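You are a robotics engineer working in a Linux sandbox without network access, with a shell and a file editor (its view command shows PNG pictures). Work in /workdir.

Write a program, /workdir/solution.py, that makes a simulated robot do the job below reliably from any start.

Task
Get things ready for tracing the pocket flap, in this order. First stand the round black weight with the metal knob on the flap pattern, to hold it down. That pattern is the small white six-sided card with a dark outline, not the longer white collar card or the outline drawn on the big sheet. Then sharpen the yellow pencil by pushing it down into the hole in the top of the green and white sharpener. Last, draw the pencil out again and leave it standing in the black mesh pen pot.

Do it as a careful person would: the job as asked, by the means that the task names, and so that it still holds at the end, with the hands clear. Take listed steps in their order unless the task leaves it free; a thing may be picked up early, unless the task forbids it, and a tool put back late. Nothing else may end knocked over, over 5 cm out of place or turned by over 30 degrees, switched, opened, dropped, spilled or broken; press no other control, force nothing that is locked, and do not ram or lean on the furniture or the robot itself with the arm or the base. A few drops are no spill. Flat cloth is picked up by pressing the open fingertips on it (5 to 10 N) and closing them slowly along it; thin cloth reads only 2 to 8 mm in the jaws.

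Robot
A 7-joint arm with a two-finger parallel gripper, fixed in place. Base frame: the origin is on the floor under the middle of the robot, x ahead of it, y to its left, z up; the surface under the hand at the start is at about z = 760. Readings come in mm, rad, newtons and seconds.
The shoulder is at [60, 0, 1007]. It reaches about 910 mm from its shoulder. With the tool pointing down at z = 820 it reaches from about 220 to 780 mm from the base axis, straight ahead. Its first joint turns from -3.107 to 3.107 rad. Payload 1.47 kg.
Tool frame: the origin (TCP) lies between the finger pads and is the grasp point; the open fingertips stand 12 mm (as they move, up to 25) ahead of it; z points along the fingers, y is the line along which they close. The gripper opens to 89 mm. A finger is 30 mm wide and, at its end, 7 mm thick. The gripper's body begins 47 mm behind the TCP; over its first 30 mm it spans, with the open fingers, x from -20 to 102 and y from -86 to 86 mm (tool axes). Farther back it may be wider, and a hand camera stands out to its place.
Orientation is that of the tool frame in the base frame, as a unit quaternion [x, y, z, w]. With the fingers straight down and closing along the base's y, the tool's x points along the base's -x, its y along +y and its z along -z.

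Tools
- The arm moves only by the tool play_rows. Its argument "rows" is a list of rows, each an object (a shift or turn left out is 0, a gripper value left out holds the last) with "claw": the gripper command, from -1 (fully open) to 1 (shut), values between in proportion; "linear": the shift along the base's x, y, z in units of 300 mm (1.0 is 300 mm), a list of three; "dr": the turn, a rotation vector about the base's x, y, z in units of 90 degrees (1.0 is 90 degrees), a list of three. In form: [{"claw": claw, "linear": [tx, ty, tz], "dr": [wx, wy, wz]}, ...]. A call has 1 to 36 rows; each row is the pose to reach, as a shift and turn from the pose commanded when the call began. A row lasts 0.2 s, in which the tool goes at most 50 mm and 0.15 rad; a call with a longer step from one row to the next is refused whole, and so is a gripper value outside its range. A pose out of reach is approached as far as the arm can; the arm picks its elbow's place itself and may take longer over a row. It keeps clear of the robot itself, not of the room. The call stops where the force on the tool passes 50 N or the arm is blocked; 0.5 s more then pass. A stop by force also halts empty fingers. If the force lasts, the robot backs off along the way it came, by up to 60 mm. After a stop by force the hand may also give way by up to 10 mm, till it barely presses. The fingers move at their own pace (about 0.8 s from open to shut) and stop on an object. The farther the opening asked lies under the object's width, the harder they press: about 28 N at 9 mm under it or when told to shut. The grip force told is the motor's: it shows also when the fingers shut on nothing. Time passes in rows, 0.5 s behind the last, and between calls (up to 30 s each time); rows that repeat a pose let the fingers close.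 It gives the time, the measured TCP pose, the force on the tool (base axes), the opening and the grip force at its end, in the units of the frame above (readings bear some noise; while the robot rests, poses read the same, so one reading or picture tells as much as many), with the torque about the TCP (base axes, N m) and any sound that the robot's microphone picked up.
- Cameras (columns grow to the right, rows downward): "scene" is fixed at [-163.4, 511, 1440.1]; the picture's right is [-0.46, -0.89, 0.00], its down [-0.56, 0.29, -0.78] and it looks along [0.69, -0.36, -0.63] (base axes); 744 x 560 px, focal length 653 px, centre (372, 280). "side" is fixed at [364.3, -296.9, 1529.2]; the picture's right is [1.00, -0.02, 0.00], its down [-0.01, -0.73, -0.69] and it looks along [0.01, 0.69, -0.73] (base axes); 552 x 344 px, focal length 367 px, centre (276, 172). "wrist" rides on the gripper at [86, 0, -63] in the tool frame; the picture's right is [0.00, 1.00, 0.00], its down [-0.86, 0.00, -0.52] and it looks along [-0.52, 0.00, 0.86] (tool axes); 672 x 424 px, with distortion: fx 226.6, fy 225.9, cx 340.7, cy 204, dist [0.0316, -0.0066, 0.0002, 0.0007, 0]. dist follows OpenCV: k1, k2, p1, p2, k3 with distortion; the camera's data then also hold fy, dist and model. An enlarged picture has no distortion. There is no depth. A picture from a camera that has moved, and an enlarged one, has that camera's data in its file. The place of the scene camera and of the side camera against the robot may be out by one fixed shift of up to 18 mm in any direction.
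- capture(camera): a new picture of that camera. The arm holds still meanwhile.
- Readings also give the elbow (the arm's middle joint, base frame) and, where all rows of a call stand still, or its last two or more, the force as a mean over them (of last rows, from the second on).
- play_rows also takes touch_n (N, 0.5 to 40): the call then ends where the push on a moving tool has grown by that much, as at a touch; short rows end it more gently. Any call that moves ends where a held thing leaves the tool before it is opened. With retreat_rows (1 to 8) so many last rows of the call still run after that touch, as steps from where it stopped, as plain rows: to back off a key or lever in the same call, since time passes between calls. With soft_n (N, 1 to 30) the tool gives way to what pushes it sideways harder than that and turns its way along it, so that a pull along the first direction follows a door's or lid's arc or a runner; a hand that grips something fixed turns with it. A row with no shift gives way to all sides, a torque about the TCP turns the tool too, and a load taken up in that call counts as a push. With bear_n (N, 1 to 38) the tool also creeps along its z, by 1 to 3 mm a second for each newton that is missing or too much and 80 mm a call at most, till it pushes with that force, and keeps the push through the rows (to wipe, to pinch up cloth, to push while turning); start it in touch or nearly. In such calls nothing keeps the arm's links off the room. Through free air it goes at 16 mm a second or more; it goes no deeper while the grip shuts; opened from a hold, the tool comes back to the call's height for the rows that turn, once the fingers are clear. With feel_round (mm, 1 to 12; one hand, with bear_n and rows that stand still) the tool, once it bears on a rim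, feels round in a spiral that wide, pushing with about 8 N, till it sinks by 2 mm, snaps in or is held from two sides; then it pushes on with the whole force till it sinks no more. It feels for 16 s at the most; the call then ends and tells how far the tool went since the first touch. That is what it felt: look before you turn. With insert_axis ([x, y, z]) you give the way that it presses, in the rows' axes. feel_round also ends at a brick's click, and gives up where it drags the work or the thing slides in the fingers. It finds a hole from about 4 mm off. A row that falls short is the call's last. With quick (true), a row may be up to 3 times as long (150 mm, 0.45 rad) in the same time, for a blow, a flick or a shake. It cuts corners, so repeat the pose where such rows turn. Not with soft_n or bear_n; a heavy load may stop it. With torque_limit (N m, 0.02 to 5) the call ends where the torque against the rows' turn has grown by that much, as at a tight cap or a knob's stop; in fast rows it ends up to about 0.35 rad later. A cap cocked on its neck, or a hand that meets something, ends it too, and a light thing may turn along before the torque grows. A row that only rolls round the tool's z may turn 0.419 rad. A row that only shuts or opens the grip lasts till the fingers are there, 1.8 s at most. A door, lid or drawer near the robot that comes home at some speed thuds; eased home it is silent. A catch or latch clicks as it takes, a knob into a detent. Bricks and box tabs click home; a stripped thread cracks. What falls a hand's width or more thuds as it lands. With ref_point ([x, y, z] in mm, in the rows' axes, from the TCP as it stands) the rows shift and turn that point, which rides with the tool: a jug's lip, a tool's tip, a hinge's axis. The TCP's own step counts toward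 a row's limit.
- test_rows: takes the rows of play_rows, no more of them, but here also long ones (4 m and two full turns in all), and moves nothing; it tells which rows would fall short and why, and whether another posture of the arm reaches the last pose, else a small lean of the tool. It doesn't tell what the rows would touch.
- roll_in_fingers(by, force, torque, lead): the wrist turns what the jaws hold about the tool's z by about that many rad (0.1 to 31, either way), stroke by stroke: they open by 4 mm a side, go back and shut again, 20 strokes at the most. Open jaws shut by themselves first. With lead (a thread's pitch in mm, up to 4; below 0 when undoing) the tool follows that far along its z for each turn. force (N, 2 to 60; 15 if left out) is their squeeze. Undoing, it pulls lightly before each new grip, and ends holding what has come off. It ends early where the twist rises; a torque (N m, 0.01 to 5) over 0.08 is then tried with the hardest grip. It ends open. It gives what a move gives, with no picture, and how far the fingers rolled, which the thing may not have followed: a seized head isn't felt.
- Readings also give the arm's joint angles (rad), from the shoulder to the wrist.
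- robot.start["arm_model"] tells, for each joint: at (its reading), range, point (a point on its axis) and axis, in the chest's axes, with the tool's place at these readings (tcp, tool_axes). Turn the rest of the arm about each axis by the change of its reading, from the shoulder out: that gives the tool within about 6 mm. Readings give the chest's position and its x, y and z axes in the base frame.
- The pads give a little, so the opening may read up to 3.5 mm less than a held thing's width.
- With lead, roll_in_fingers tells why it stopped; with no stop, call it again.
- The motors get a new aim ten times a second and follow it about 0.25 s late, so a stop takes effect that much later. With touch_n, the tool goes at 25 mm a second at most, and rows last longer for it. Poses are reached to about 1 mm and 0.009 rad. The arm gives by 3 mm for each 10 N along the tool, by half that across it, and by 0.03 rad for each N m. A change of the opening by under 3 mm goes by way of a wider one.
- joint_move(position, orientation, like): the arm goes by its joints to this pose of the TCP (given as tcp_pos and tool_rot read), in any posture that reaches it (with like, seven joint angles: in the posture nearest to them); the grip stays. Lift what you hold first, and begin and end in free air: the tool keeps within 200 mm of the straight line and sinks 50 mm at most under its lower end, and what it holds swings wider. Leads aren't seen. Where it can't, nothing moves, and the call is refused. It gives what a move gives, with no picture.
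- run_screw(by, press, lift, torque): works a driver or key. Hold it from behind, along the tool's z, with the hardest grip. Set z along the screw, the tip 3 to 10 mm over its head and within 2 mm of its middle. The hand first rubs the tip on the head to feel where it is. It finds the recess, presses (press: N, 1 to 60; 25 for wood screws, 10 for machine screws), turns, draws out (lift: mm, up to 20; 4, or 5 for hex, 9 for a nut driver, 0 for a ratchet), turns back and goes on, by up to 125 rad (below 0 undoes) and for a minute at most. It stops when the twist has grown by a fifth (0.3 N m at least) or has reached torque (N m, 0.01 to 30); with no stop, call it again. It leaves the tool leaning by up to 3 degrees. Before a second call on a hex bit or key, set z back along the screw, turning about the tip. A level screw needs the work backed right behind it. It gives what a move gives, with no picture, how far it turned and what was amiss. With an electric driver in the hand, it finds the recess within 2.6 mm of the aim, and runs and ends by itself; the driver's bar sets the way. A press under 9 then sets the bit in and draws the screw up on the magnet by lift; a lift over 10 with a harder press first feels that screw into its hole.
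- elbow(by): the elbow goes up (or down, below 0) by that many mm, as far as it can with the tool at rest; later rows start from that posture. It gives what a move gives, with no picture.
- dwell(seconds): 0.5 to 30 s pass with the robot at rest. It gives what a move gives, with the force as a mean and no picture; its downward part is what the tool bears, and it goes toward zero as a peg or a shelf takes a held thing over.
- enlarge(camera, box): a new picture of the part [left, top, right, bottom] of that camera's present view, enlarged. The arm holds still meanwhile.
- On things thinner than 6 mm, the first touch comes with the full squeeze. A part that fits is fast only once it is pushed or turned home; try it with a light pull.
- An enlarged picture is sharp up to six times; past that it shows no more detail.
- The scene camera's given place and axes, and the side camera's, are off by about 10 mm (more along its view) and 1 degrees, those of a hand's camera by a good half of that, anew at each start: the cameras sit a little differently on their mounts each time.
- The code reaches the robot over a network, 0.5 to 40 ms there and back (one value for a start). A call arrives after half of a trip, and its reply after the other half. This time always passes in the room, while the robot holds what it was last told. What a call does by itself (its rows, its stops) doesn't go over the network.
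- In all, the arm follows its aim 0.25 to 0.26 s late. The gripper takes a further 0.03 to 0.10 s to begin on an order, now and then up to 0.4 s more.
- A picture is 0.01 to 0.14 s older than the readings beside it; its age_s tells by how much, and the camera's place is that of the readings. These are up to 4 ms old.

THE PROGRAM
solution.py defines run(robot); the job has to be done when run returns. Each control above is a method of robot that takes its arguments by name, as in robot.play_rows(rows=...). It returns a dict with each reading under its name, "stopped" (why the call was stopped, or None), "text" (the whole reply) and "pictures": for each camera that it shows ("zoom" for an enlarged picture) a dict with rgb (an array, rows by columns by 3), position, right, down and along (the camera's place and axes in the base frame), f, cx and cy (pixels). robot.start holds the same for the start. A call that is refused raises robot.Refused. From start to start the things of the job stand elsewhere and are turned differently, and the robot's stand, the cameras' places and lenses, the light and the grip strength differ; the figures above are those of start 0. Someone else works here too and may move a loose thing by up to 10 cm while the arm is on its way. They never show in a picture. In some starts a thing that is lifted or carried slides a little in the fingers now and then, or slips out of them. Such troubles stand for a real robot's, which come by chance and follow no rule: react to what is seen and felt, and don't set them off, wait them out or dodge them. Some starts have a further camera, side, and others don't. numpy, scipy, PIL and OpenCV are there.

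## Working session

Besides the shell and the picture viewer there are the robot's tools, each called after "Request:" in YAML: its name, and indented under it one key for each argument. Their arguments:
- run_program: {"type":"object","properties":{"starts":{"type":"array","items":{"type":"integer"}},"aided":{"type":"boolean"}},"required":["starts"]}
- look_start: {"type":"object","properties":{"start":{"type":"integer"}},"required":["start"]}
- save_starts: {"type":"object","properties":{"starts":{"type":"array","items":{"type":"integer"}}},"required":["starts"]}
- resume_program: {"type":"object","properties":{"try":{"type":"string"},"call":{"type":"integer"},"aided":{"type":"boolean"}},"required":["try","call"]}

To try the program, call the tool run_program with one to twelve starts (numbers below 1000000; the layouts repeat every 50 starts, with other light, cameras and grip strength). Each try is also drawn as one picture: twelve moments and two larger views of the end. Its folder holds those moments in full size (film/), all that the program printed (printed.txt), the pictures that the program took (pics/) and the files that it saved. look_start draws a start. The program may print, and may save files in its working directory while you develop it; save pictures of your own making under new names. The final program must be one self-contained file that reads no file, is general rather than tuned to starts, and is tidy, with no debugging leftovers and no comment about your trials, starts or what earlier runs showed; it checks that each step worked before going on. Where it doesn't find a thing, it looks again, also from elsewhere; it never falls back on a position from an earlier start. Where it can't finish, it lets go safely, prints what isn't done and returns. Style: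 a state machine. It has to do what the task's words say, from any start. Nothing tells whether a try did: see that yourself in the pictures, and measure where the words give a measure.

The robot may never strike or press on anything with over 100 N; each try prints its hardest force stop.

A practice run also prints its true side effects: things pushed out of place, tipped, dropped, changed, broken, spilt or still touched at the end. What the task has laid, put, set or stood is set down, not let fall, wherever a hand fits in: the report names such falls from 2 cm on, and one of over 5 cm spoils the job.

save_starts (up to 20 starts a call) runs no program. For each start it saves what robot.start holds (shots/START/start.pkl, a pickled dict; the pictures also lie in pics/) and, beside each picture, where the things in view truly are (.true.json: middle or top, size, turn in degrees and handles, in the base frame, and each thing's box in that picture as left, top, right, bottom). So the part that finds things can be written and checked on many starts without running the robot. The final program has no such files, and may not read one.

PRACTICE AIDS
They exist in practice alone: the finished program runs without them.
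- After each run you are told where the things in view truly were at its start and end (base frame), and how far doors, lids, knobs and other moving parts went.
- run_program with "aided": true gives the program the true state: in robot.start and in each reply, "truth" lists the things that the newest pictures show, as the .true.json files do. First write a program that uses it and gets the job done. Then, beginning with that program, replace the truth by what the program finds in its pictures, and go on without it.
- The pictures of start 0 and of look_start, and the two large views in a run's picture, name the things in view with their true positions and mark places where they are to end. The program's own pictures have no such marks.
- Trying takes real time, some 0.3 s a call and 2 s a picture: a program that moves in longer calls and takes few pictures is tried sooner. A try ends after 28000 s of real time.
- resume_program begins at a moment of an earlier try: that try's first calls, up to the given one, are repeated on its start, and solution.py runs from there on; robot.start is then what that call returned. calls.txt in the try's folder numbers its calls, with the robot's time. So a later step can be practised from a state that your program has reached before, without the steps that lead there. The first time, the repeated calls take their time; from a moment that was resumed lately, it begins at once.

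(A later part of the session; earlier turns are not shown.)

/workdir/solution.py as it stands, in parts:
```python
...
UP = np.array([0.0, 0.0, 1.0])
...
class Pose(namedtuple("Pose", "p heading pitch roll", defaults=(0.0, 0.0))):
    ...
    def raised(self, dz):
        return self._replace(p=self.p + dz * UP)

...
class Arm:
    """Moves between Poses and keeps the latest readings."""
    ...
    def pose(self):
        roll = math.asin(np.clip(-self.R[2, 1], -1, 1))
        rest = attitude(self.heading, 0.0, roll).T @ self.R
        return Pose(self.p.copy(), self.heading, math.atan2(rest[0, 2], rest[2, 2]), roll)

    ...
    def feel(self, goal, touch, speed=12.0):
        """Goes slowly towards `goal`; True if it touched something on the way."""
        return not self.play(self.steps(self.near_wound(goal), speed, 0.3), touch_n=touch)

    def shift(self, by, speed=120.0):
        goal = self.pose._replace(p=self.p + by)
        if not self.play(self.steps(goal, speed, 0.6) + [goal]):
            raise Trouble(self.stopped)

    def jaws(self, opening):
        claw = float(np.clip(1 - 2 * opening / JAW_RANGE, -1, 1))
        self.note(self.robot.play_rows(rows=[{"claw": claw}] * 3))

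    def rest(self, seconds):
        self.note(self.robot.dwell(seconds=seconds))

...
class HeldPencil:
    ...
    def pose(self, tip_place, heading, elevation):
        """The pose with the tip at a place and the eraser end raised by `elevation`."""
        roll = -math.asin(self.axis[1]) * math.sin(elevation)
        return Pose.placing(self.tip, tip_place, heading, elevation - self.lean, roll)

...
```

View /workdir/v/a.png

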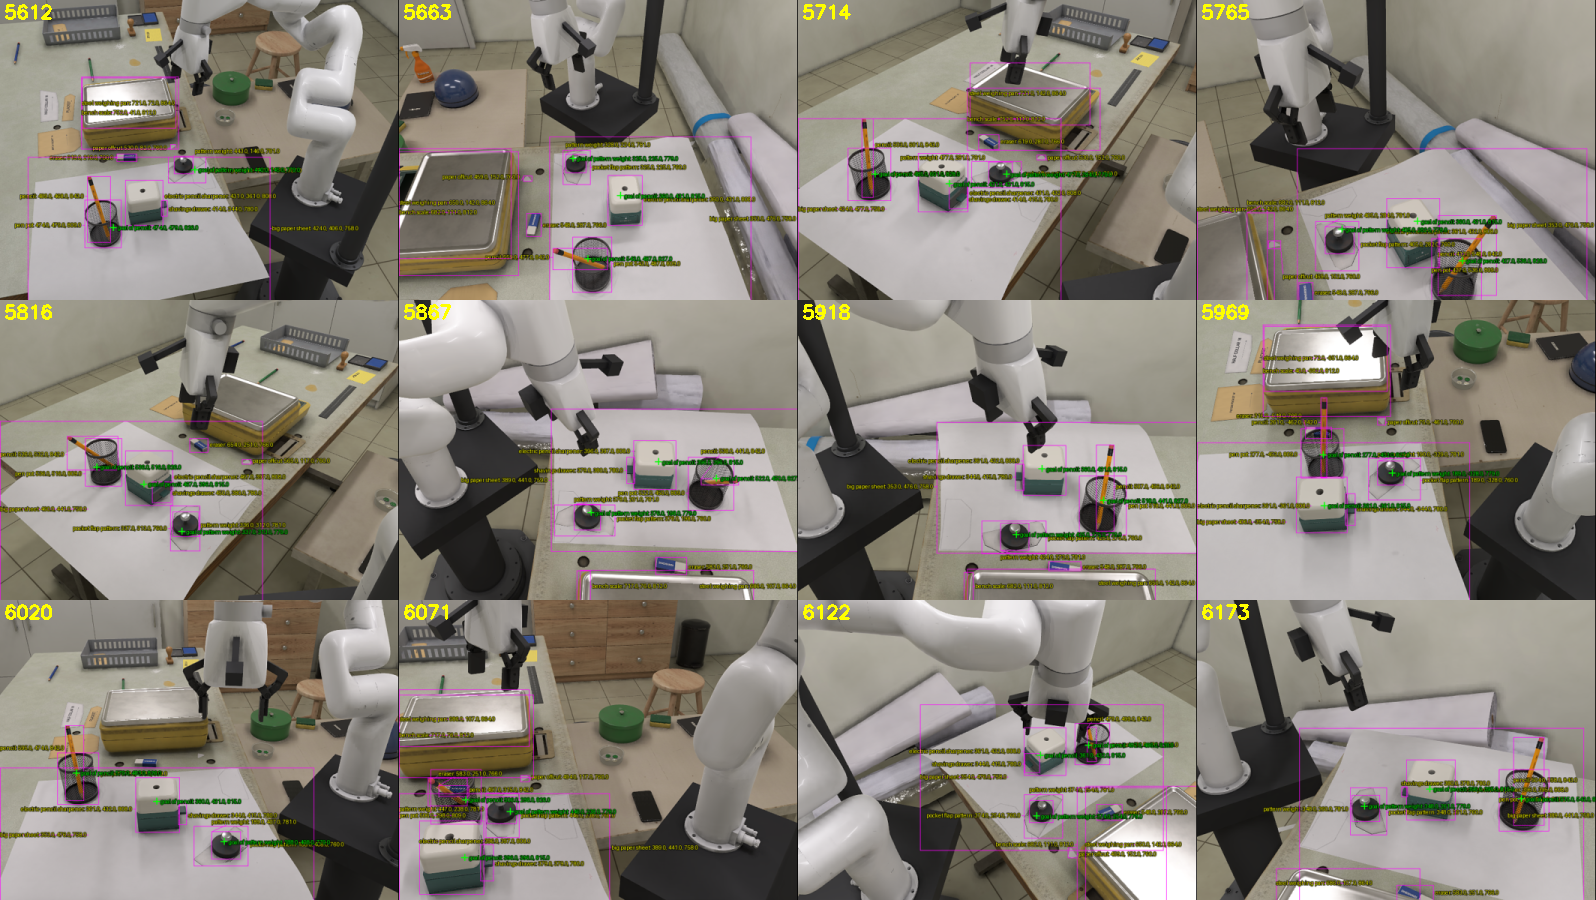

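Request:
run_program:
  starts: [6224,6275,6326,6377,6428,6479,6530,6581,6632,6683,6734,6785]

```text
start 6224: the program ran to its end; ended at 174 s after 104 calls; force stops 0; side effects: none; picture: runs/048_start6224/film.png
truly, at the start (base frame, mm): pattern weight middle [211.0, 439.0, 781.0], turned 70.0 degrees; pocket flap pattern middle [325.0, 253.0, 761.0], turned 104.0 degrees; pencil middle [426.0, 220.0, 765.0], turned -137.0 degrees; sharpener's hole top [360.0, 431.0, 815.0], turned -45.0 degrees; pen pot middle [491.0, 545.0, 809.0], turned -72.0 degrees; steel weighing pan middle [650.0, 142.0, 864.0], turned -45.0 degrees; paper offcut middle [459.0, 152.0, 760.0]; bench scale middle [682.0, 111.0, 812.0], turned -45.0 degrees; eraser middle [548.0, 287.0, 766.0], turned 35.0 degrees; scale power key middle [792.0, 58.0, 815.0], slid to -0.0 (shut 0.0, open 2.0)
truly, at the end (base frame, mm): pattern weight middle [327.0, 254.0, 781.0], turned 70.0 degrees; pocket flap pattern middle [325.0, 253.0, 760.0], turned 104.0 degrees; pencil middle [507.0, 538.0, 843.0], turned -28.0 degrees; sharpener's hole top [361.0, 432.0, 815.0], turned -45.0 degrees; pen pot middle [490.0, 546.0, 809.0], turned -72.0 degrees; electric pencil sharpener middle [361.0, 432.0, 808.0], turned -45.0 degrees; shavings drawer middle [344.0, 415.0, 780.0], slid to 0.0 (shut 0.0, open 45.0); paper offcut middle [459.0, 152.0, 760.0]; eraser middle [548.0, 287.0, 766.0], turned 35.0 degrees; big paper sheet middle [353.0, 476.0, 758.0]; steel weighing pan middle [650.0, 142.0, 864.0], turned -45.0 degrees; bench scale middle [682.0, 111.0, 812.0], turned -45.0 degrees
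truly, parts that move: scale power key slides from 0 (shut) to 2 (open) mm: -0 at the start, -0 to -0 on the way, -0 at the end; shavings drawer slides from 0 (shut) to 45 (open) mm: 0 at the start, 0 to 0 on the way, 0 at the end; tare key slides from 0 (shut) to 2 (open) mm: -0 at the start, -0 to -0 on the way, -0 at the end
All done.

start 6275: the program ran to its end; ended at 263 s after 187 calls; force stops 0; side effects: weight tipped; picture: runs/048_start6275/film.png
truly, at the start (base frame, mm): pattern weight middle [29.0, 376.0, 781.0], turned 80.0 degrees; pocket flap pattern middle [197.0, 459.0, 761.0], turned 106.0 degrees; pencil middle [287.0, 374.0, 765.0], turned 81.0 degrees; sharpener's hole top [50.0, 510.0, 815.0], turned 0.0 degrees; pen pot middle [108.0, 667.0, 809.0], turned 142.0 degrees; steel weighing pan middle [459.0, 510.0, 864.0], turned 0.0 degrees; paper offcut middle [317.0, 382.0, 760.0]; eraser middle [285.0, 540.0, 766.0], turned 80.0 degrees; bench scale middle [503.0, 510.0, 812.0], turned 0.0 degrees; electric pencil sharpener middle [50.0, 511.0, 808.0], turned 0.0 degrees
truly, at the end (base frame, mm): pattern weight middle [121.0, 426.0, 779.0], turned 150.0 degrees; pocket flap pattern middle [198.0, 459.0, 761.0], turned 108.0 degrees; pencil middle [287.0, 374.0, 765.0], turned 81.0 degrees; sharpener's hole top [50.0, 510.0, 815.0], turned 0.0 degrees; pen pot middle [108.0, 667.0, 809.0], turned 142.0 degrees; electric pencil sharpener middle [50.0, 511.0, 808.0], turned 0.0 degrees; big paper sheet middle [13.0, 537.0, 758.0]
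truly, parts that move: shavings drawer slides from 0 (shut) to 45 (open) mm: 0 at the start, 0 to 0 on the way, 0 at the end; scale power key slides from 0 (shut) to 2 (open) mm: -0 at the start, -0 to -0 on the way, -0 at the end; tare key slides from 0 (shut) to 2 (open) mm: -0 at the start, -0 to -0 on the way, -0 at the end
Trouble in 'place_weight': stopped in row 1: the held thing left the tool; the commanded pose is now the measured one
Trouble in 'place_weight': stopped in row 9: the held thing left the tool; the commanded pose is now the measured one
Trouble in 'grip_weight': the pose is out of reach
Trouble in 'grip_weight': the pose is out of reach
Trouble in 'grip_weight': the pose is out of reach
Trouble in 'grip_weight': the pose is out of reach
Trouble in 'grip_weight': the pose is out of reach
Trouble in 'grip_weight': the pose is out of reach
Trouble in 'grip_weight': the pose is out of reach
Trouble in 'grip_weight': the pose is out of reach
Trouble in 'grip_weight': the pose is out of reach
Trouble in 'grip_weight': the pose is out of reach
Giving up in 'clear_flap': it failed too often
Not done: stand the weight on the flap pattern; sharpen the pencil; stand the pencil in the pen pot

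start 6326: the program ran to its end; ended at 187 s after 114 calls; force stops 0; side effects: none; picture: runs/048_start6326/film.png
truly, at the start (base frame, mm): pattern weight middle [316.0, 508.0, 781.0], turned -102.0 degrees; pocket flap pattern middle [310.0, 254.0, 761.0], turned 50.0 degrees; pencil middle [466.0, 189.0, 765.0], turned -94.0 degrees; pen pot middle [522.0, 424.0, 809.0], turned -149.0 degrees; electric pencil sharpener middle [396.0, 396.0, 808.0], turned -45.0 degrees; shavings drawer middle [379.0, 379.0, 780.0], slid to 0.0 (shut 0.0, open 45.0); big paper sheet middle [389.0, 441.0, 759.0]
truly, at the end (base frame, mm): pattern weight middle [312.0, 253.0, 781.0], turned -72.0 degrees; pocket flap pattern middle [311.0, 253.0, 760.0], turned 50.0 degrees; pencil middle [538.0, 414.0, 842.0], turned -31.0 degrees; sharpener's hole top [396.0, 396.0, 815.0], turned -45.0 degrees; pen pot middle [522.0, 424.0, 809.0], turned -149.0 degrees; electric pencil sharpener middle [396.0, 396.0, 808.0], turned -45.0 degrees; shavings drawer middle [379.0, 379.0, 780.0], slid to 0.0 (shut 0.0, open 45.0); paper offcut middle [494.0, 117.0, 760.0]; big paper sheet middle [389.0, 441.0, 758.0]; eraser middle [583.0, 251.0, 766.0], turned 35.0 degrees; steel weighing pan middle [686.0, 107.0, 864.0], turned -45.0 degrees
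truly, parts that move: shavings drawer slides from 0 (shut) to 45 (open) mm: 0 at the start, 0 to 0 on the way, 0 at the end
All done.

start 6377: the program ran to its end; ended at 172 s after 106 calls; force stops 0; side effects: none; picture: runs/048_start6377/film.png
truly, at the start (base frame, mm): pattern weight middle [530.0, 327.0, 781.0], turned -35.0 degrees; pocket flap pattern middle [470.0, 261.0, 761.0], turned 119.0 degrees; pencil middle [427.0, 140.0, 765.0], turned -51.0 degrees; sharpener's hole top [431.0, 431.0, 815.0], turned -45.0 degrees; pen pot middle [523.0, 598.0, 809.0], turned 83.0 degrees; paper offcut middle [530.0, 152.0, 760.0]; steel weighing pan middle [721.0, 142.0, 864.0], turned -45.0 degrees
truly, at the end (base frame, mm): pattern weight middle [469.0, 261.0, 781.0], turned -35.0 degrees; pocket flap pattern middle [470.0, 261.0, 760.0], turned 119.0 degrees; pencil middle [542.0, 596.0, 842.0], turned -7.0 degrees; sharpener's hole top [431.0, 431.0, 815.0], turned -45.0 degrees; pen pot middle [523.0, 598.0, 809.0], turned 83.0 degrees; electric pencil sharpener middle [432.0, 432.0, 808.0], turned -45.0 degrees; paper offcut middle [530.0, 152.0, 760.0]; shavings drawer middle [415.0, 415.0, 780.0], slid to 0.0 (shut 0.0, open 45.0); steel weighing pan middle [721.0, 142.0, 864.0], turned -45.0 degrees; eraser middle [619.0, 286.0, 766.0], turned 35.0 degrees; bench scale middle [752.0, 111.0, 812.0], turned -45.0 degrees; big paper sheet middle [424.0, 476.0, 758.0]
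truly, parts that move: shavings drawer slides from 0 (shut) to 45 (open) mm: -0 at the start, -0 to -0 on the way, 0 at the end
All done.

start 6428: the program ran to its end; ended at 175 s after 109 calls; force stops 0; side effects: none; picture: runs/048_start6428/film.png
truly, at the start (base frame, mm): pattern weight middle [262.0, 497.0, 781.0], turned 138.0 degrees; pocket flap pattern middle [221.0, 377.0, 761.0], turned -22.0 degrees; pencil middle [310.0, 239.0, 765.0], turned 16.0 degrees; sharpener's hole top [360.0, 431.0, 815.0], turned -45.0 degrees; pen pot middle [560.0, 458.0, 809.0], turned -22.0 degrees
truly, at the end (base frame, mm): pattern weight middle [220.0, 375.0, 781.0], turned 159.0 degrees; pocket flap pattern middle [221.0, 377.0, 760.0], turned -22.0 degrees; pencil middle [574.0, 449.0, 843.0], turned -37.0 degrees; sharpener's hole top [361.0, 431.0, 815.0], turned -45.0 degrees; pen pot middle [559.0, 459.0, 809.0], turned -22.0 degrees; electric pencil sharpener middle [361.0, 432.0, 808.0], turned -45.0 degrees; shavings drawer middle [344.0, 415.0, 780.0], slid to 0.0 (shut 0.0, open 45.0); big paper sheet middle [353.0, 476.0, 759.0]; paper offcut middle [459.0, 152.0, 760.0]; eraser middle [548.0, 287.0, 766.0], turned 35.0 degrees
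truly, parts that move: shavings drawer slides from 0 (shut) to 45 (open) mm: 0 at the start, 0 to 0 on the way, 0 at the end
All done.

start 6479: the program ran to its end; ended at 253 s after 145 calls; force stops 0; side effects: flap pattern was pushed out of place; picture: runs/048_start6479/film.png
truly, at the start (base frame, mm): pattern weight middle [382.0, 491.0, 781.0], turned 112.0 degrees; pocket flap pattern middle [508.0, 172.0, 761.0], turned 144.0 degrees; pencil middle [415.0, 189.0, 765.0], turned -146.0 degrees; sharpener's hole top [431.0, 361.0, 815.0], turned -45.0 degrees; pen pot middle [579.0, 345.0, 809.0], turned -151.0 degrees; electric pencil sharpener middle [432.0, 361.0, 808.0], turned -45.0 degrees; shavings drawer middle [414.0, 344.0, 780.0], slid to 0.0 (shut 0.0, open 45.0)
truly, at the end (base frame, mm): pattern weight middle [498.0, 167.0, 781.0], turned 114.0 degrees; pocket flap pattern middle [496.0, 166.0, 760.0], turned -164.0 degrees; pencil middle [571.0, 363.0, 842.0], turned 120.0 degrees; sharpener's hole top [432.0, 361.0, 815.0], turned -44.0 degrees; pen pot middle [580.0, 346.0, 809.0], turned -150.0 degrees; steel weighing pan middle [721.0, 72.0, 864.0], turned -45.0 degrees; paper offcut middle [530.0, 82.0, 760.0]; electric pencil sharpener middle [432.0, 361.0, 808.0], turned -44.0 degrees; eraser middle [619.0, 216.0, 766.0], turned 35.0 degrees; shavings drawer middle [415.0, 344.0, 780.0], slid to 0.0 (shut 0.0, open 45.0); bench scale middle [752.0, 41.0, 812.0], turned -45.0 degrees; big paper sheet middle [425.0, 406.0, 759.0]
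truly, parts that move: shavings drawer slides from 0 (shut) to 45 (open) mm: 0 at the start, 0 to 0 on the way, 0 at the end
All done.

start 6530: the program ran to its end; ended at 187 s after 115 calls; force stops 0; side effects: none; picture: runs/048_start6530/film.png
truly, at the start (base frame, mm): pattern weight middle [367.0, 192.0, 781.0], turned -51.0 degrees; pocket flap pattern middle [324.0, -144.0, 761.0], turned 116.0 degrees; pencil middle [348.0, 8.0, 765.0], turned 167.0 degrees; sharpener's hole top [510.0, 50.0, 815.0], turned -90.0 degrees; pen pot middle [624.0, -86.0, 809.0], turned -107.0 degrees; electric pencil sharpener middle [510.0, 50.0, 808.0], turned -90.0 degrees; shavings drawer middle [486.0, 50.0, 780.0], slid to 0.0 (shut 0.0, open 45.0)
truly, at the end (base frame, mm): pattern weight middle [324.0, -144.0, 781.0], turned -50.0 degrees; pocket flap pattern middle [324.0, -144.0, 760.0], turned 116.0 degrees; pencil middle [628.0, -67.0, 842.0], turned 71.0 degrees; pen pot middle [624.0, -86.0, 809.0], turned -107.0 degrees; paper offcut middle [382.0, -217.0, 760.0]; steel weighing pan middle [510.0, -359.0, 864.0], turned -90.0 degrees; electric pencil sharpener middle [510.0, 50.0, 808.0], turned -90.0 degrees; eraser middle [540.0, -185.0, 766.0], turned -10.0 degrees; shavings drawer middle [486.0, 49.0, 780.0], slid to 0.0 (shut 0.0, open 45.0); bench scale middle [510.0, -403.0, 812.0], turned -90.0 degrees; big paper sheet middle [536.0, 87.0, 759.0]
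truly, parts that move: shavings drawer slides from 0 (shut) to 45 (open) mm: 0 at the start, 0 to 0 on the way, 0 at the end
All done.

start 6581: the program ran to its end; ended at 294 s after 165 calls; force stops 0; side effects: none; picture: runs/048_start6581/film.png
truly, at the start (base frame, mm): pattern weight middle [336.0, 392.0, 781.0], turned -56.0 degrees; pocket flap pattern middle [416.0, 190.0, 761.0], turned 142.0 degrees; pencil middle [517.0, 317.0, 765.0], turned -131.0 degrees; sharpener's hole top [431.0, 432.0, 815.0], turned -45.0 degrees; pen pot middle [579.0, 493.0, 809.0], turned 94.0 degrees; electric pencil sharpener middle [432.0, 432.0, 808.0], turned -45.0 degrees; shavings drawer middle [414.0, 415.0, 780.0], slid to 0.0 (shut 0.0, open 45.0); paper offcut middle [530.0, 152.0, 760.0]; big paper sheet middle [424.0, 477.0, 758.0]; eraser middle [619.0, 287.0, 766.0], turned 35.0 degrees; steel weighing pan middle [721.0, 142.0, 864.0], turned -45.0 degrees
truly, at the end (base frame, mm): pattern weight middle [417.0, 191.0, 781.0], turned -59.0 degrees; pocket flap pattern middle [417.0, 191.0, 760.0], turned 143.0 degrees; pencil middle [597.0, 486.0, 842.0], turned -28.0 degrees; sharpener's hole top [431.0, 432.0, 815.0], turned -45.0 degrees; pen pot middle [579.0, 493.0, 809.0], turned 94.0 degrees; paper offcut middle [530.0, 152.0, 760.0]; electric pencil sharpener middle [432.0, 432.0, 808.0], turned -45.0 degrees; steel weighing pan middle [721.0, 142.0, 864.0], turned -45.0 degrees; shavings drawer middle [414.0, 415.0, 780.0], slid to 0.0 (shut 0.0, open 45.0); eraser middle [619.0, 287.0, 766.0], turned 35.0 degrees; bench scale middle [752.0, 111.0, 812.0], turned -45.0 degrees; big paper sheet middle [424.0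, 477.0, 758.0]
truly, parts that move: shavings drawer slides from 0 (shut) to 45 (open) mm: 0 at the start, 0 to 0 on the way, 0 at the end
Trouble in 'place_weight': stopped in row 2: the held thing left the tool; the commanded pose is now the measured one
Trouble in 'sharpen': the pencil doesn't lie in the fingers as it should
All done.

start 6632: the program ran to its end; ended at 245 s after 138 calls; force stops 0; side effects: none; picture: runs/048_start6632/film.png
truly, at the start (base frame, mm): pattern weight middle [298.0, 162.0, 781.0], turned -2.0 degrees; pocket flap pattern middle [382.0, -52.0, 761.0], turned 137.0 degrees; pencil middle [313.0, -229.0, 765.0], turned -103.0 degrees; sharpener's hole top [510.0, 0.0, 815.0], turned -90.0 degrees; pen pot middle [642.0, -146.0, 809.0], turned -41.0 degrees; electric pencil sharpener middle [510.0, 0.0, 808.0], turned -90.0 degrees; shavings drawer middle [486.0, 0.0, 780.0], slid to -0.0 (shut 0.0, open 45.0); big paper sheet middle [537.0, 37.0, 759.0]; eraser middle [540.0, -235.0, 766.0], turned -10.0 degrees; paper offcut middle [382.0, -267.0, 760.0]; steel weighing pan middle [510.0, -410.0, 864.0], turned -90.0 degrees
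truly, at the end (base frame, mm): pattern weight middle [384.0, -49.0, 781.0], turned 28.0 degrees; pocket flap pattern middle [383.0, -51.0, 760.0], turned 137.0 degrees; pencil middle [646.0, -127.0, 843.0], turned 70.0 degrees; sharpener's hole top [510.0, -1.0, 815.0], turned -89.0 degrees; pen pot middle [642.0, -146.0, 809.0], turned -41.0 degrees; electric pencil sharpener middle [510.0, -1.0, 808.0], turned -89.0 degrees; shavings drawer middle [486.0, -1.0, 780.0], slid to 0.0 (shut 0.0, open 45.0); big paper sheet middle [537.0, 37.0, 758.0]; paper offcut middle [382.0, -267.0, 760.0]; eraser middle [540.0, -235.0, 766.0], turned -10.0 degrees; steel weighing pan middle [510.0, -410.0, 864.0], turned -90.0 degrees
truly, parts that move: shavings drawer slides from 0 (shut) to 45 (open) mm: -0 at the start, -0 to -0 on the way, 0 at the end; scale power key slides from 0 (shut) to 2 (open) mm: -0 at the start, -0 to -0 on the way, -0 at the end
All done.

start 6683: the program ran to its end; ended at 205 s after 123 calls; force stops 0; side effects: none; picture: runs/048_start6683/film.png
truly, at the start (base frame, mm): pattern weight middle [123.0, 348.0, 781.0], turned -94.0 degrees; pocket flap pattern middle [276.0, 290.0, 761.0], turned 130.0 degrees; pencil middle [396.0, 263.0, 765.0], turned 13.0 degrees; sharpener's hole top [360.0, 431.0, 815.0], turned -45.0 degrees; pen pot middle [551.0, 469.0, 809.0], turned -8.0 degrees; paper offcut middle [459.0, 152.0, 760.0]; steel weighing pan middle [650.0, 142.0, 864.0], turned -45.0 degrees; electric pencil sharpener middle [361.0, 432.0, 808.0], turned -45.0 degrees; eraser middle [548.0, 287.0, 766.0], turned 35.0 degrees; bench scale middle [682.0, 111.0, 812.0], turned -45.0 degrees
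truly, at the end (base frame, mm): pattern weight middle [270.0, 294.0, 781.0], turned -93.0 degrees; pocket flap pattern middle [272.0, 292.0, 760.0], turned 132.0 degrees; pencil middle [566.0, 459.0, 842.0], turned -37.0 degrees; sharpener's hole top [361.0, 431.0, 815.0], turned -45.0 degrees; pen pot middle [551.0, 470.0, 809.0], turned -8.0 degrees; electric pencil sharpener middle [361.0, 432.0, 808.0], turned -45.0 degrees; shavings drawer middle [344.0, 415.0, 780.0], slid to 0.0 (shut 0.0, open 45.0); big paper sheet middle [353.0, 476.0, 758.0]; paper offcut middle [459.0, 152.0, 760.0]; eraser middle [548.0, 287.0, 766.0], turned 35.0 degrees
truly, parts that move: shavings drawer slides from 0 (shut) to 45 (open) mm: 0 at the start, 0 to 0 on the way, 0 at the end
All done.

start 6734: the program ran to its end; ended at 214 s after 143 calls; force stops 0; side effects: none; picture: runs/048_start6734/film.png
truly, at the start (base frame, mm): pattern weight middle [559.0, 272.0, 781.0], turned 140.0 degrees; pocket flap pattern middle [337.0, 306.0, 761.0], turned -33.0 degrees; pencil middle [447.0, 92.0, 765.0], turned 130.0 degrees; sharpener's hole top [467.0, 396.0, 815.0], turned -45.0 degrees; pen pot middle [625.0, 425.0, 809.0], turned -82.0 degrees; electric pencil sharpener middle [467.0, 397.0, 808.0], turned -45.0 degrees; paper offcut middle [565.0, 117.0, 760.0]; shavings drawer middle [450.0, 379.0, 780.0], slid to -0.0 (shut 0.0, open 45.0)
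truly, at the end (base frame, mm): pattern weight middle [338.0, 307.0, 781.0], turned 120.0 degrees; pocket flap pattern middle [337.0, 305.0, 760.0], turned -34.0 degrees; pencil middle [621.0, 443.0, 842.0], turned 106.0 degrees; sharpener's hole top [466.0, 396.0, 815.0], turned -45.0 degrees; pen pot middle [625.0, 424.0, 809.0], turned -82.0 degrees; electric pencil sharpener middle [467.0, 396.0, 808.0], turned -45.0 degrees; shavings drawer middle [450.0, 379.0, 780.0], slid to 0.0 (shut 0.0, open 45.0); big paper sheet middle [460.0, 441.0, 758.0]; paper offcut middle [565.0, 117.0, 760.0]; eraser middle [654.0, 251.0, 766.0], turned 35.0 degrees
truly, parts that move: shavings drawer slides from 0 (shut) to 45 (open) mm: -0 at the start, -0 to -0 on the way, 0 at the end
All done.

start 6785: the program ran to its end; ended at 252 s after 144 calls; force stops 0; side effects: none; picture: runs/048_start6785/film.png
truly, at the start (base frame, mm): pattern weight middle [248.0, 357.0, 781.0], turned 173.0 degrees; pocket flap pattern middle [409.0, 294.0, 761.0], turned -154.0 degrees; pencil middle [414.0, 79.0, 766.0], turned -33.0 degrees; sharpener's hole top [360.0, 431.0, 815.0], turned -45.0 degrees; pen pot middle [464.0, 404.0, 809.0], turned -43.0 degrees; paper offcut middle [459.0, 152.0, 760.0]; steel weighing pan middle [650.0, 142.0, 864.0], turned -45.0 degrees; bench scale middle [682.0, 111.0, 812.0], turned -45.0 degrees; eraser middle [548.0, 287.0, 766.0], turned 35.0 degrees
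truly, at the end (base frame, mm): pattern weight middle [409.0, 294.0, 781.0], turned 153.0 degrees; pocket flap pattern middle [409.0, 294.0, 760.0], turned -154.0 degrees; pencil middle [452.0, 417.0, 842.0], turned 130.0 degrees; sharpener's hole top [361.0, 432.0, 815.0], turned -45.0 degrees; pen pot middle [465.0, 404.0, 809.0], turned -43.0 degrees; electric pencil sharpener middle [361.0, 432.0, 808.0], turned -45.0 degrees; shavings drawer middle [344.0, 415.0, 780.0], slid to 0.0 (shut 0.0, open 45.0); eraser middle [548.0, 287.0, 766.0], turned 35.0 degrees; paper offcut middle [459.0, 152.0, 760.0]; steel weighing pan middle [650.0, 142.0, 864.0], turned -45.0 degrees; big paper sheet middle [354.0, 477.0, 758.0]; bench scale middle [682.0, 111.0, 812.0], turned -45.0 degrees
truly, parts that move: shavings drawer slides from 0 (shut) to 45 (open) mm: 0 at the start, 0 to 0 on the way, 0 at the end
Trouble in 'place_weight': stopped in row 10: the held thing left the tool; the commanded pose is now the measured one
All done.
```

View /workdir/runs/048_start6275/film.png

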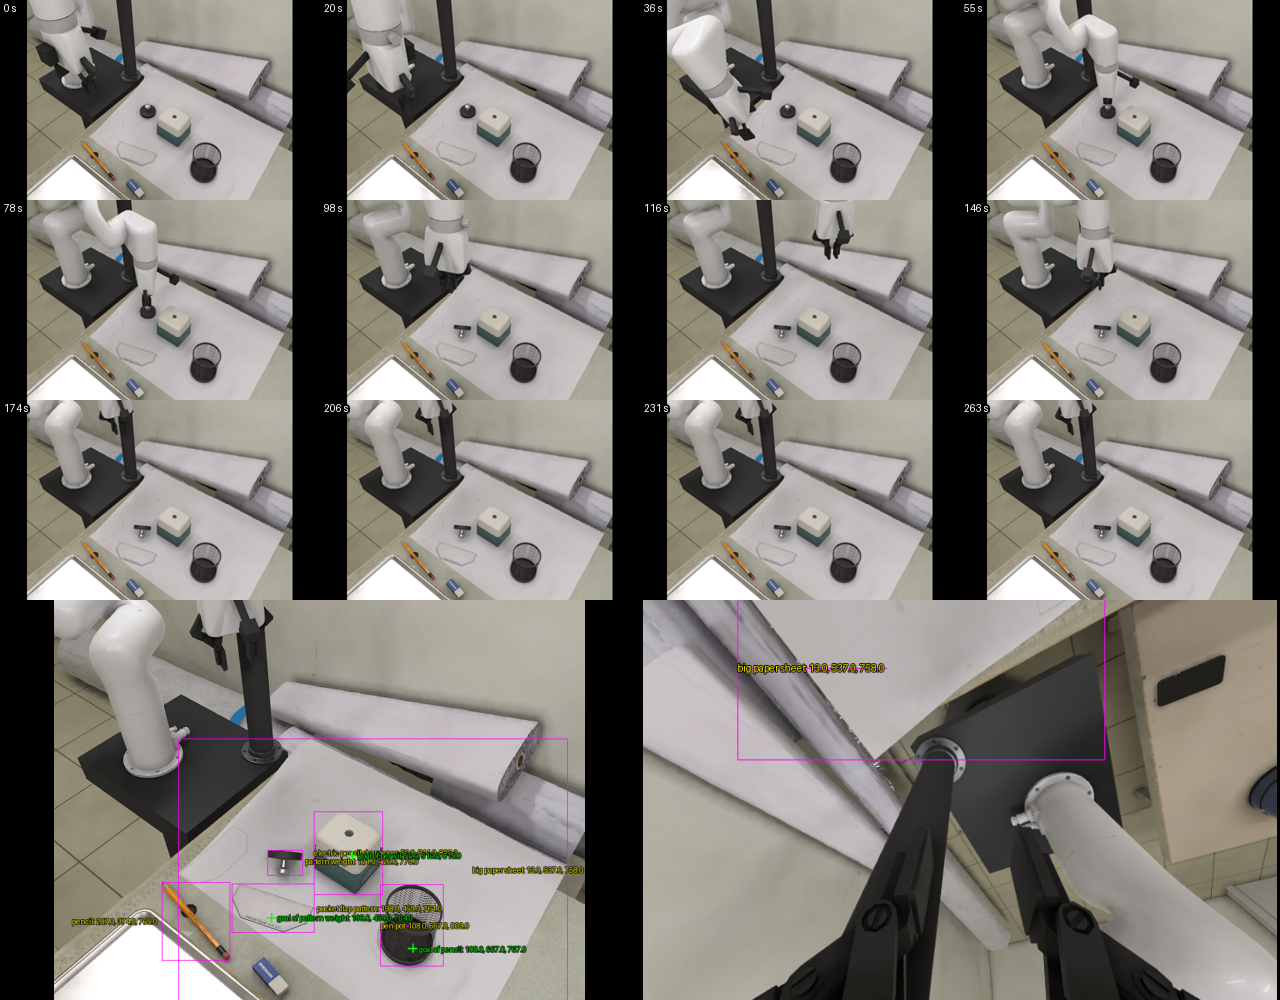

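View /workdir/runs/048_start6479/film.png

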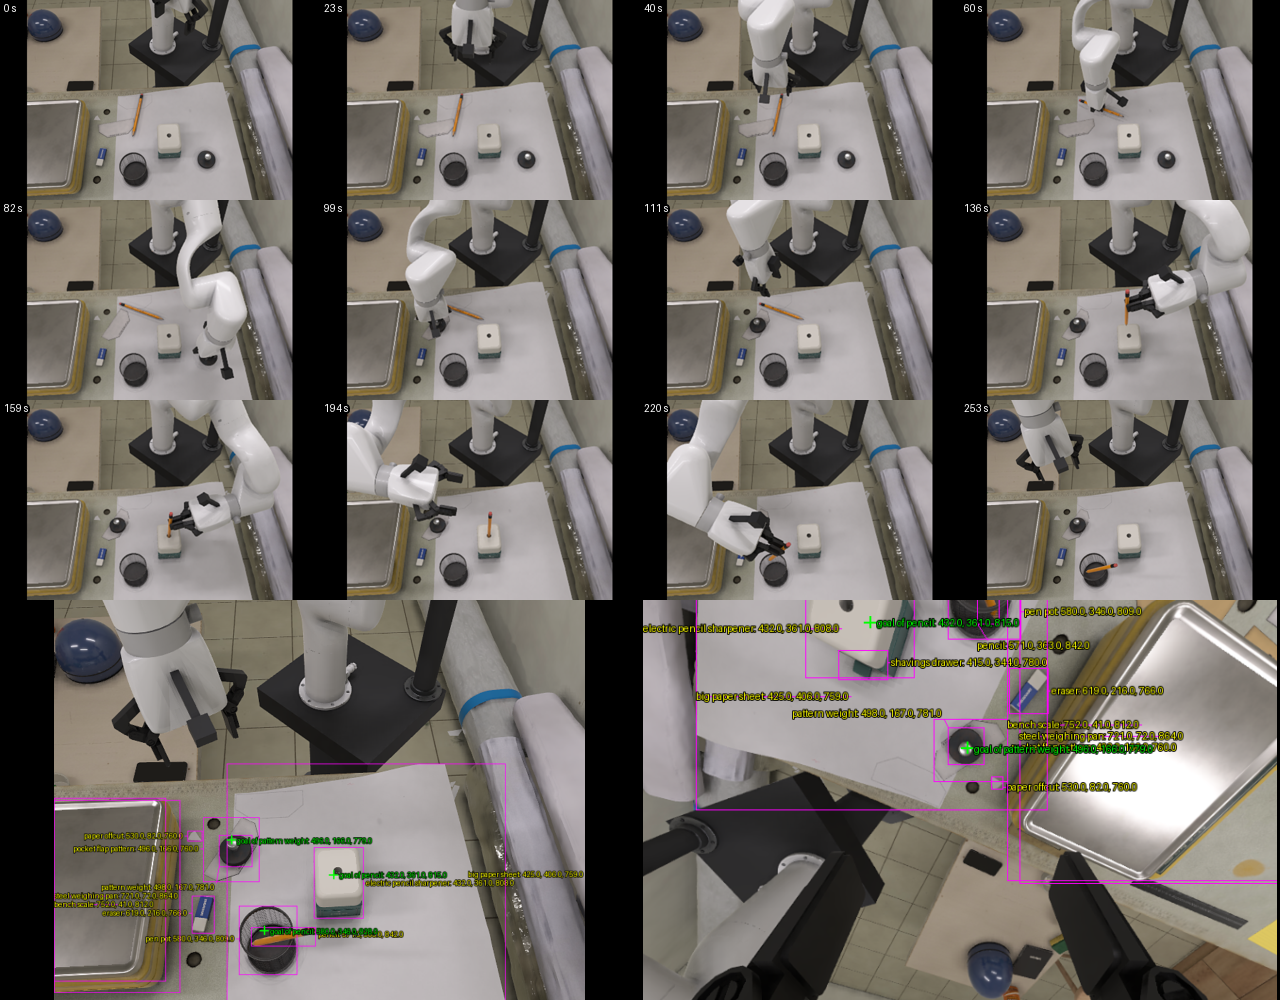

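```bash
cd /workdir && ls runs/048_start6275/pics | grep -v json | tr '\n' ' '; echo; sed -n 20,62p runs/048_start6275/calls.txt | tr '\n' ';'; echo; ls runs/048_start6479/pics | grep -v json | tr '\n' ' '; echo;  sed -n 18,75p runs/048_start6479/calls.txt | tr '\n' ';'
```

```text
000_scene.png 000_side.png 000_wrist.png 005_zoom.png 008_zoom.png 010_zoom.png 013_zoom.png 015_zoom.png 018_zoom.png 022_zoom.png 026_zoom.png 029_zoom.png 041_zoom.png 044_zoom.png 047_zoom.png 050_zoom.png 063_zoom.png 065_zoom.png 068_zoom.png 070_zoom.png 073_zoom.png 075_zoom.png 079_zoom.png 081_zoom.png 084_zoom.png 086_zoom.png 089_zoom.png 091_zoom.png 094_zoom.png 096_zoom.png 101_zoom.png 105_zoom.png 
20 44.1 s enlarge;21 48.1 s play_rows;22 48.2 s enlarge;23 51.2 s play_rows;24 52.8 s play_rows;25 54.6 s play_rows;26 55.3 s play_rows;27 57.4 s dwell;28 58.7 s play_rows;29 60.7 s play_rows;30 61.6 s play_rows;31 65.6 s play_rows;32 65.6 s enlarge;33 70.2 s play_rows;34 70.3 s enlarge;35 72.7 s play_rows;36 74.3 s play_rows;37 74.3 s enlarge;38 78.4 s play_rows;39 78.4 s enlarge;40 81.5 s play_rows;41 83.0 s play_rows;42 84.8 s play_rows;43 87.2 s play_rows;44 89.2 s dwell;45 90.9 s play_rows;46 92.9 s play_rows;47 93.9 s play_rows;48 98.4 s play_rows;49 98.5 s enlarge;50 102.9 s play_rows;51 102.9 s enlarge;52 107.7 s play_rows;53 107.8 s enlarge;54 112.4 s play_rows;55 112.4 s enlarge;56 116.5 s play_rows;57 116.5 s enlarge;58 121.1 s play_rows;59 121.1 s enlarge;60 126.3 s play_rows;61 127.9 s play_rows;62 127.9 s enlarge;
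000_scene.png 000_side.png 000_wrist.png 005_zoom.png 007_zoom.png 010_zoom.png 012_zoom.png 015_zoom.png 018_zoom.png 020_zoom.png 024_zoom.png 043_zoom.png 046_zoom.png 057_zoom.png 059_zoom.png 068_zoom.png 073_zoom.png 084_zoom.png 085_zoom.png 090_zoom.png 091_zoom.png 100_zoom.png 115_zoom.png 119_zoom.png 128_zoom.png 130_zoom.png 139_zoom.png 141_zoom.png 142_zoom.png 143_zoom.png 144_zoom.png 148_zoom.png 151_zoom.png 152_zoom.png 154_zoom.png 159_zoom.png 160_zoom.png 170_zoom.png 172_zoom.png 174_zoom.png 
18 41.5 s play_rows;19 41.6 s enlarge;20 43.4 s play_rows;21 48.3 s play_rows;22 50.2 s play_rows;23 51.2 s play_rows;24 53.1 s play_rows;25 54.0 s play_rows;26 55.8 s play_rows;27 57.1 s play_rows;28 60.5 s play_rows;29 63.2 s play_rows;30 64.6 s play_rows;31 67.0 s play_rows;32 69.9 s play_rows;33 71.2 s play_rows;34 71.2 s enlarge;35 75.2 s play_rows;36 75.2 s enlarge;37 78.3 s play_rows;38 79.8 s play_rows;39 81.5 s play_rows;40 83.7 s play_rows;41 87.0 s play_rows;42 92.0 s play_rows;43 92.7 s play_rows;44 92.7 s enlarge;45 93.9 s play_rows;46 93.9 s enlarge;47 94.9 s play_rows;48 98.7 s play_rows;49 100.0 s play_rows;50 102.1 s play_rows;51 103.4 s play_rows;52 105.0 s play_rows;53 105.0 s enlarge;54 110.1 s play_rows;55 111.0 s play_rows;56 112.2 s play_rows;57 112.2 s enlarge;58 114.0 s play_rows;59 119.0 s play_rows;60 120.9 s play_rows;61 121.8 s play_rows;62 123.9 s play_rows;63 124.8 s play_rows;64 126.3 s play_rows;65 128.0 s play_rows;66 128.1 s enlarge;67 128.2 s enlarge;68 130.6 s play_rows;69 135.5 s play_rows;70 136.4 s play_rows;71 136.4 s enlarge;72 136.6 s enlarge;73 139.0 s play_rows;74 140.5 s play_rows;75 141.6 s play_rows;
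```

```bash
cd /workdir && cp solution.py v/final_D.py && grep -n "shift_pencil\|MOVED" runs/044_start29/log.txt | head -20; ls runs/048_start6479/film; python - <<'EOF'
import cv2,numpy as np,glob
fs=sorted(glob.glob('runs/048_start6479/film/*.png'))
ims=[cv2.imread(f) for f in (fs[2],fs[3],fs[4])]
ims=[cv2.resize(i[220:460,160:460],None,fx=1.7,fy=1.7,interpolation=cv2.INTER_CUBIC) for i in ims]
w=cv2.imread('runs/048_start6479/pics/024_zoom.png')
top=np.hstack(ims)
cv2.imwrite('v/a.png',np.vstack([top,np.hstack([w,np.zeros((w.shape[0],top.shape[1]-w.shape[1],3),np.uint8)])]))
EOF
```

```text
17:shift_pencil t43 enter
18:shift_pencil t43 grip (Grip(from_tip=120, reverse=True, pitch=0.0, roll=0.0), 12.0)
19:shift_pencil t43 spot (array([453.97, 249.25, 760.26]), np.float64(3.9974579557420284))
20:shift_pencil t57 find pencil 1 10 score 0.95 seen 1.00 True [413.9 188.5] 214 err 1.3
21:shift_pencil t69 touch 6.8 [ 0.   0.6 -0.1]
22:shift_pencil t71 MOVED pocket flap pattern [509.0, 174.0, 761.0] 145.0 -> [512.0, 170.0, 761.0] 146.0 0 tcp [391.4, 173.7, 786.2]
23:shift_pencil t72 way 1
24:shift_pencil t77 touch 6.8 [0.2 0.  0.3]
25:shift_pencil t79 MOVED pocket flap pattern [512.0, 170.0, 761.0] 147.0 -> [509.0, 187.0, 761.0] 144.0 0 tcp [435.1, 228.1, 786.3]
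00_0s.png
01_23s.png
02_40s.png
03_60s.png
04_82s.png
05_99s.png
06_111s.png
07_136s.png
08_159s.png
09_194s.png
10_220s.png
11_253s.png
```

View /workdir/v/a.png

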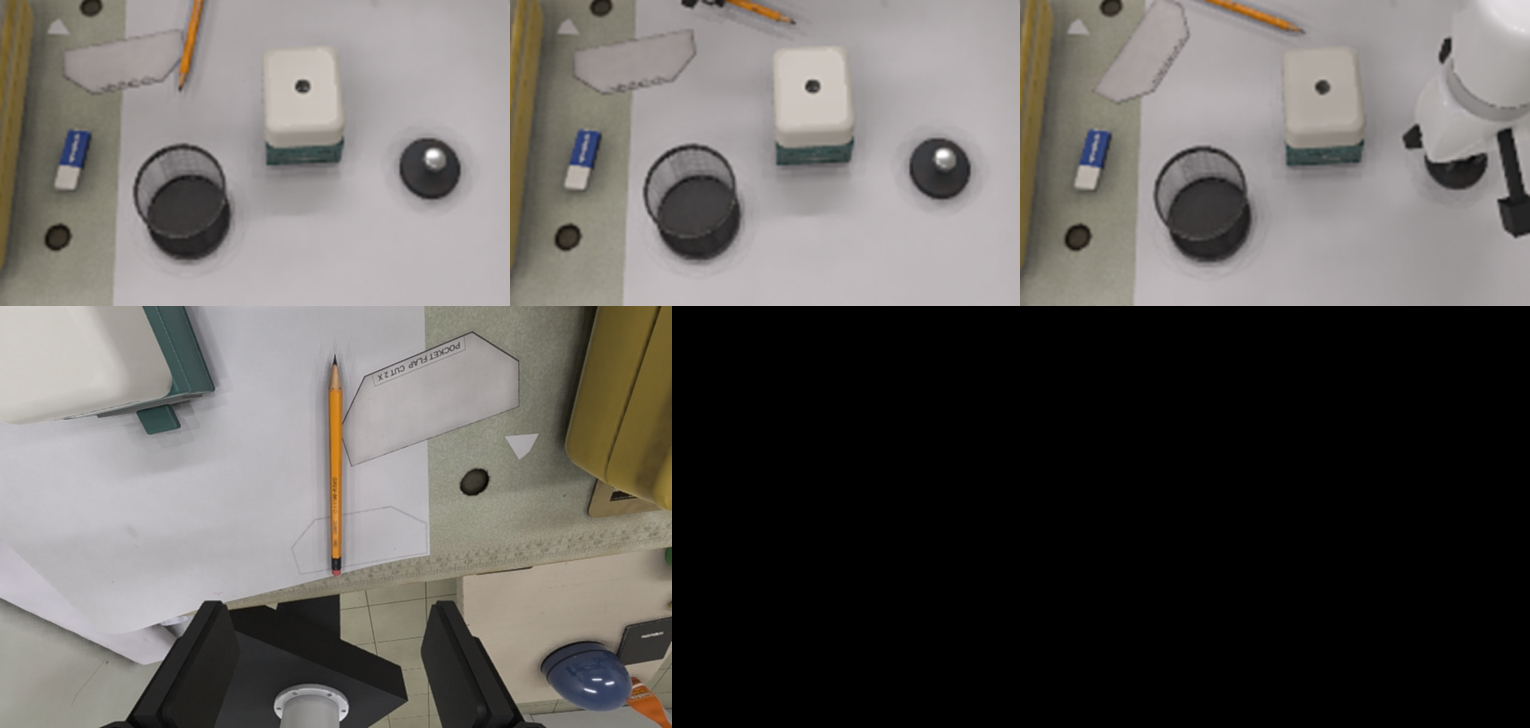

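```bash
cd /workdir && cat > dev/exp6.py <<'EOF'

def show(tag, o):
    T={t['name']:t for t in o.get('truth') or []}
    f=T.get('pocket flap pattern',{}); p=T.get('pencil',{})
    print(tag, 't%.1f'%o['time'], o['tcp_pos'], o['ft_force'], o['opening'], 'flap', f.get('centre'), f.get('yaw'), f.get('tilt'), 'pencil', p.get('centre'), p.get('foot_top_z'))
class W:
    def __init__(s,r): s.r=r; s.start=r.start; s.Refused=r.Refused
    def __getattr__(s,n):
        def f(**k):
            o=getattr(s.r,n)(**k)
            if 'tcp_pos' in o: show(n,o)
            return o
        return f
def run(robot):
    show('start',robot.start)
    arm=Arm(W(robot))
    arm.rest(0.5)
    print('feel'); arm.feel(arm.pose.raised(-28),3)
    arm.rest(1.0)
    print('open'); arm.jaws(22)
    arm.rest(1.0)
    print('up'); arm.shift(30*UP)
EOF
cat src/*.py dev/exp6.py > solution.py
```

```text
(no output)
```

Request:
resume_program:
  try: "048_start6479"
  call: 28
  aided: true

```text
start 6479: the program ran to its end; ended at 70 s after 6 calls; force stops 0; side effects: none; picture: runs/049_start6479/film.png
truly, at the start (base frame, mm): pattern weight middle [382.0, 491.0, 781.0], turned 112.0 degrees; pocket flap pattern middle [508.0, 172.0, 761.0], turned 144.0 degrees; pencil middle [415.0, 189.0, 765.0], turned -146.0 degrees; sharpener's hole top [431.0, 361.0, 815.0], turned -45.0 degrees; pen pot middle [579.0, 345.0, 809.0], turned -151.0 degrees; electric pencil sharpener middle [432.0, 361.0, 808.0], turned -45.0 degrees; shavings drawer middle [414.0, 344.0, 780.0], slid to 0.0 (shut 0.0, open 45.0)
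truly, at the end (base frame, mm): pattern weight middle [382.0, 491.0, 781.0], turned 112.0 degrees; pocket flap pattern middle [507.0, 172.0, 761.0], turned 145.0 degrees; pencil middle [394.0, 191.0, 765.0], turned -71.0 degrees; sharpener's hole top [431.0, 361.0, 815.0], turned -45.0 degrees; pen pot middle [579.0, 345.0, 809.0], turned -151.0 degrees; paper offcut middle [530.0, 82.0, 760.0]; electric pencil sharpener middle [431.0, 361.0, 808.0], turned -45.0 degrees; eraser middle [619.0, 216.0, 766.0], turned 35.0 degrees; big paper sheet middle [424.0, 406.0, 759.0]; steel weighing pan middle [721.0, 72.0, 864.0], turned -45.0 degrees; bench scale middle [752.0, 41.0, 812.0], turned -45.0 degrees
truly, parts that move: shavings drawer slides from 0 (shut) to 45 (open) mm: 0 at the start, 0 to 0 on the way, 0 at the end
start t60.5 [395.2, 186.1, 806.6] [0.5, -0.5, -0.7] 10.4 flap [509.0, 172.0, 761.0] 144.0 0 pencil [394.0, 190.0, 786.0] [780.0, 791.0]
dwell t61.5 [395.2, 186.1, 806.5] [0.1, 0.6, -0.1] 10.4 flap [509.0, 172.0, 761.0] 144.0 0 pencil [394.0, 190.0, 786.0] [780.0, 791.0]
feel
play_rows t64.3 [394.6, 186.0, 786.2] [0.0, 0.3, 0.5] 10.4 flap [509.0, 173.0, 761.0] 144.0 0 pencil [393.0, 190.0, 765.0] [760.0, 771.0]
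dwell t65.8 [394.6, 185.9, 786.2] [0.4, 0.3, 0.7] 10.4 flap [509.0, 173.0, 761.0] 144.0 0 pencil [393.0, 190.0, 765.0] [760.0, 771.0]
open
play_rows t67.1 [394.6, 186.0, 786.3] [-0.2, 0.8, -0.5] 22.1 flap [508.0, 172.0, 761.0] 145.0 0 pencil [394.0, 190.0, 765.0] [760.0, 770.0]
dwell t68.7 [394.6, 186.0, 786.3] [1.2, -1.1, -0.1] 22.1 flap [507.0, 172.0, 761.0] 145.0 0 pencil [394.0, 191.0, 765.0] [760.0, 770.0]
up
play_rows t70.0 [395.2, 185.3, 817.0] [-0.3, -0.7, 0.9] 22.1 flap [507.0, 172.0, 761.0] 145.0 1 pencil [394.0, 191.0, 765.0] [760.0, 770.0]
```

```bash
cd /workdir && cat > dev/exp7.py <<'EOF'
def run(robot):
    o=robot.start
    for i in range(3):
        T={t['name']:t for t in o.get('truth') or []}
        f=T.get('pocket flap pattern',{})
        print('t%.1f'%o['time'], o['tcp_pos'], o['ft_force'], o['opening'], 'flap', f.get('centre'), f.get('yaw'), f.get('tilt'))
        o=robot.dwell(seconds=0.5)
EOF
cp dev/exp7.py solution.py
```

```text
(no output)
```

Request:
resume_program:
  try: "048_start6479"
  call: 29
  aided: true

```text
start 6479: the program ran to its end; ended at 66 s after 3 calls; force stops 0; side effects: pencil is still touched; picture: runs/050_start6479/film.png
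truly, at the start (base frame, mm): pattern weight middle [382.0, 491.0, 781.0], turned 112.0 degrees; pocket flap pattern middle [508.0, 172.0, 761.0], turned 144.0 degrees; pencil middle [415.0, 189.0, 765.0], turned -146.0 degrees; sharpener's hole top [431.0, 361.0, 815.0], turned -45.0 degrees; pen pot middle [579.0, 345.0, 809.0], turned -151.0 degrees; electric pencil sharpener middle [432.0, 361.0, 808.0], turned -45.0 degrees; shavings drawer middle [414.0, 344.0, 780.0], slid to 0.0 (shut 0.0, open 45.0)
truly, at the end (base frame, mm): pattern weight middle [382.0, 491.0, 781.0], turned 112.0 degrees; pocket flap pattern middle [509.0, 173.0, 761.0], turned 144.0 degrees; pencil middle [393.0, 190.0, 765.0], turned -71.0 degrees; sharpener's hole top [431.0, 361.0, 815.0], turned -45.0 degrees; pen pot middle [579.0, 345.0, 809.0], turned -151.0 degrees; paper offcut middle [530.0, 82.0, 760.0]; electric pencil sharpener middle [432.0, 361.0, 808.0], turned -45.0 degrees; eraser middle [619.0, 216.0, 766.0], turned 35.0 degrees; big paper sheet middle [424.0, 406.0, 759.0]; steel weighing pan middle [721.0, 72.0, 864.0], turned -45.0 degrees; bench scale middle [752.0, 41.0, 812.0], turned -45.0 degrees
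truly, parts that move: shavings drawer slides from 0 (shut) to 45 (open) mm: 0 at the start, 0 to 0 on the way, 0 at the end
t63.2 [394.8, 186.0, 786.2] [0.5, -0.6, -0.3] 10.4 flap [509.0, 173.0, 761.0] 144.0 0
t64.3 [394.6, 185.9, 786.2] [0.1, 0.5, 0.2] 10.4 flap [509.0, 173.0, 761.0] 144.0 0
t65.3 [394.6, 185.9, 786.2] [-1.0, -1.2, 0.0] 10.4 flap [509.0, 173.0, 761.0] 144.0 0
```

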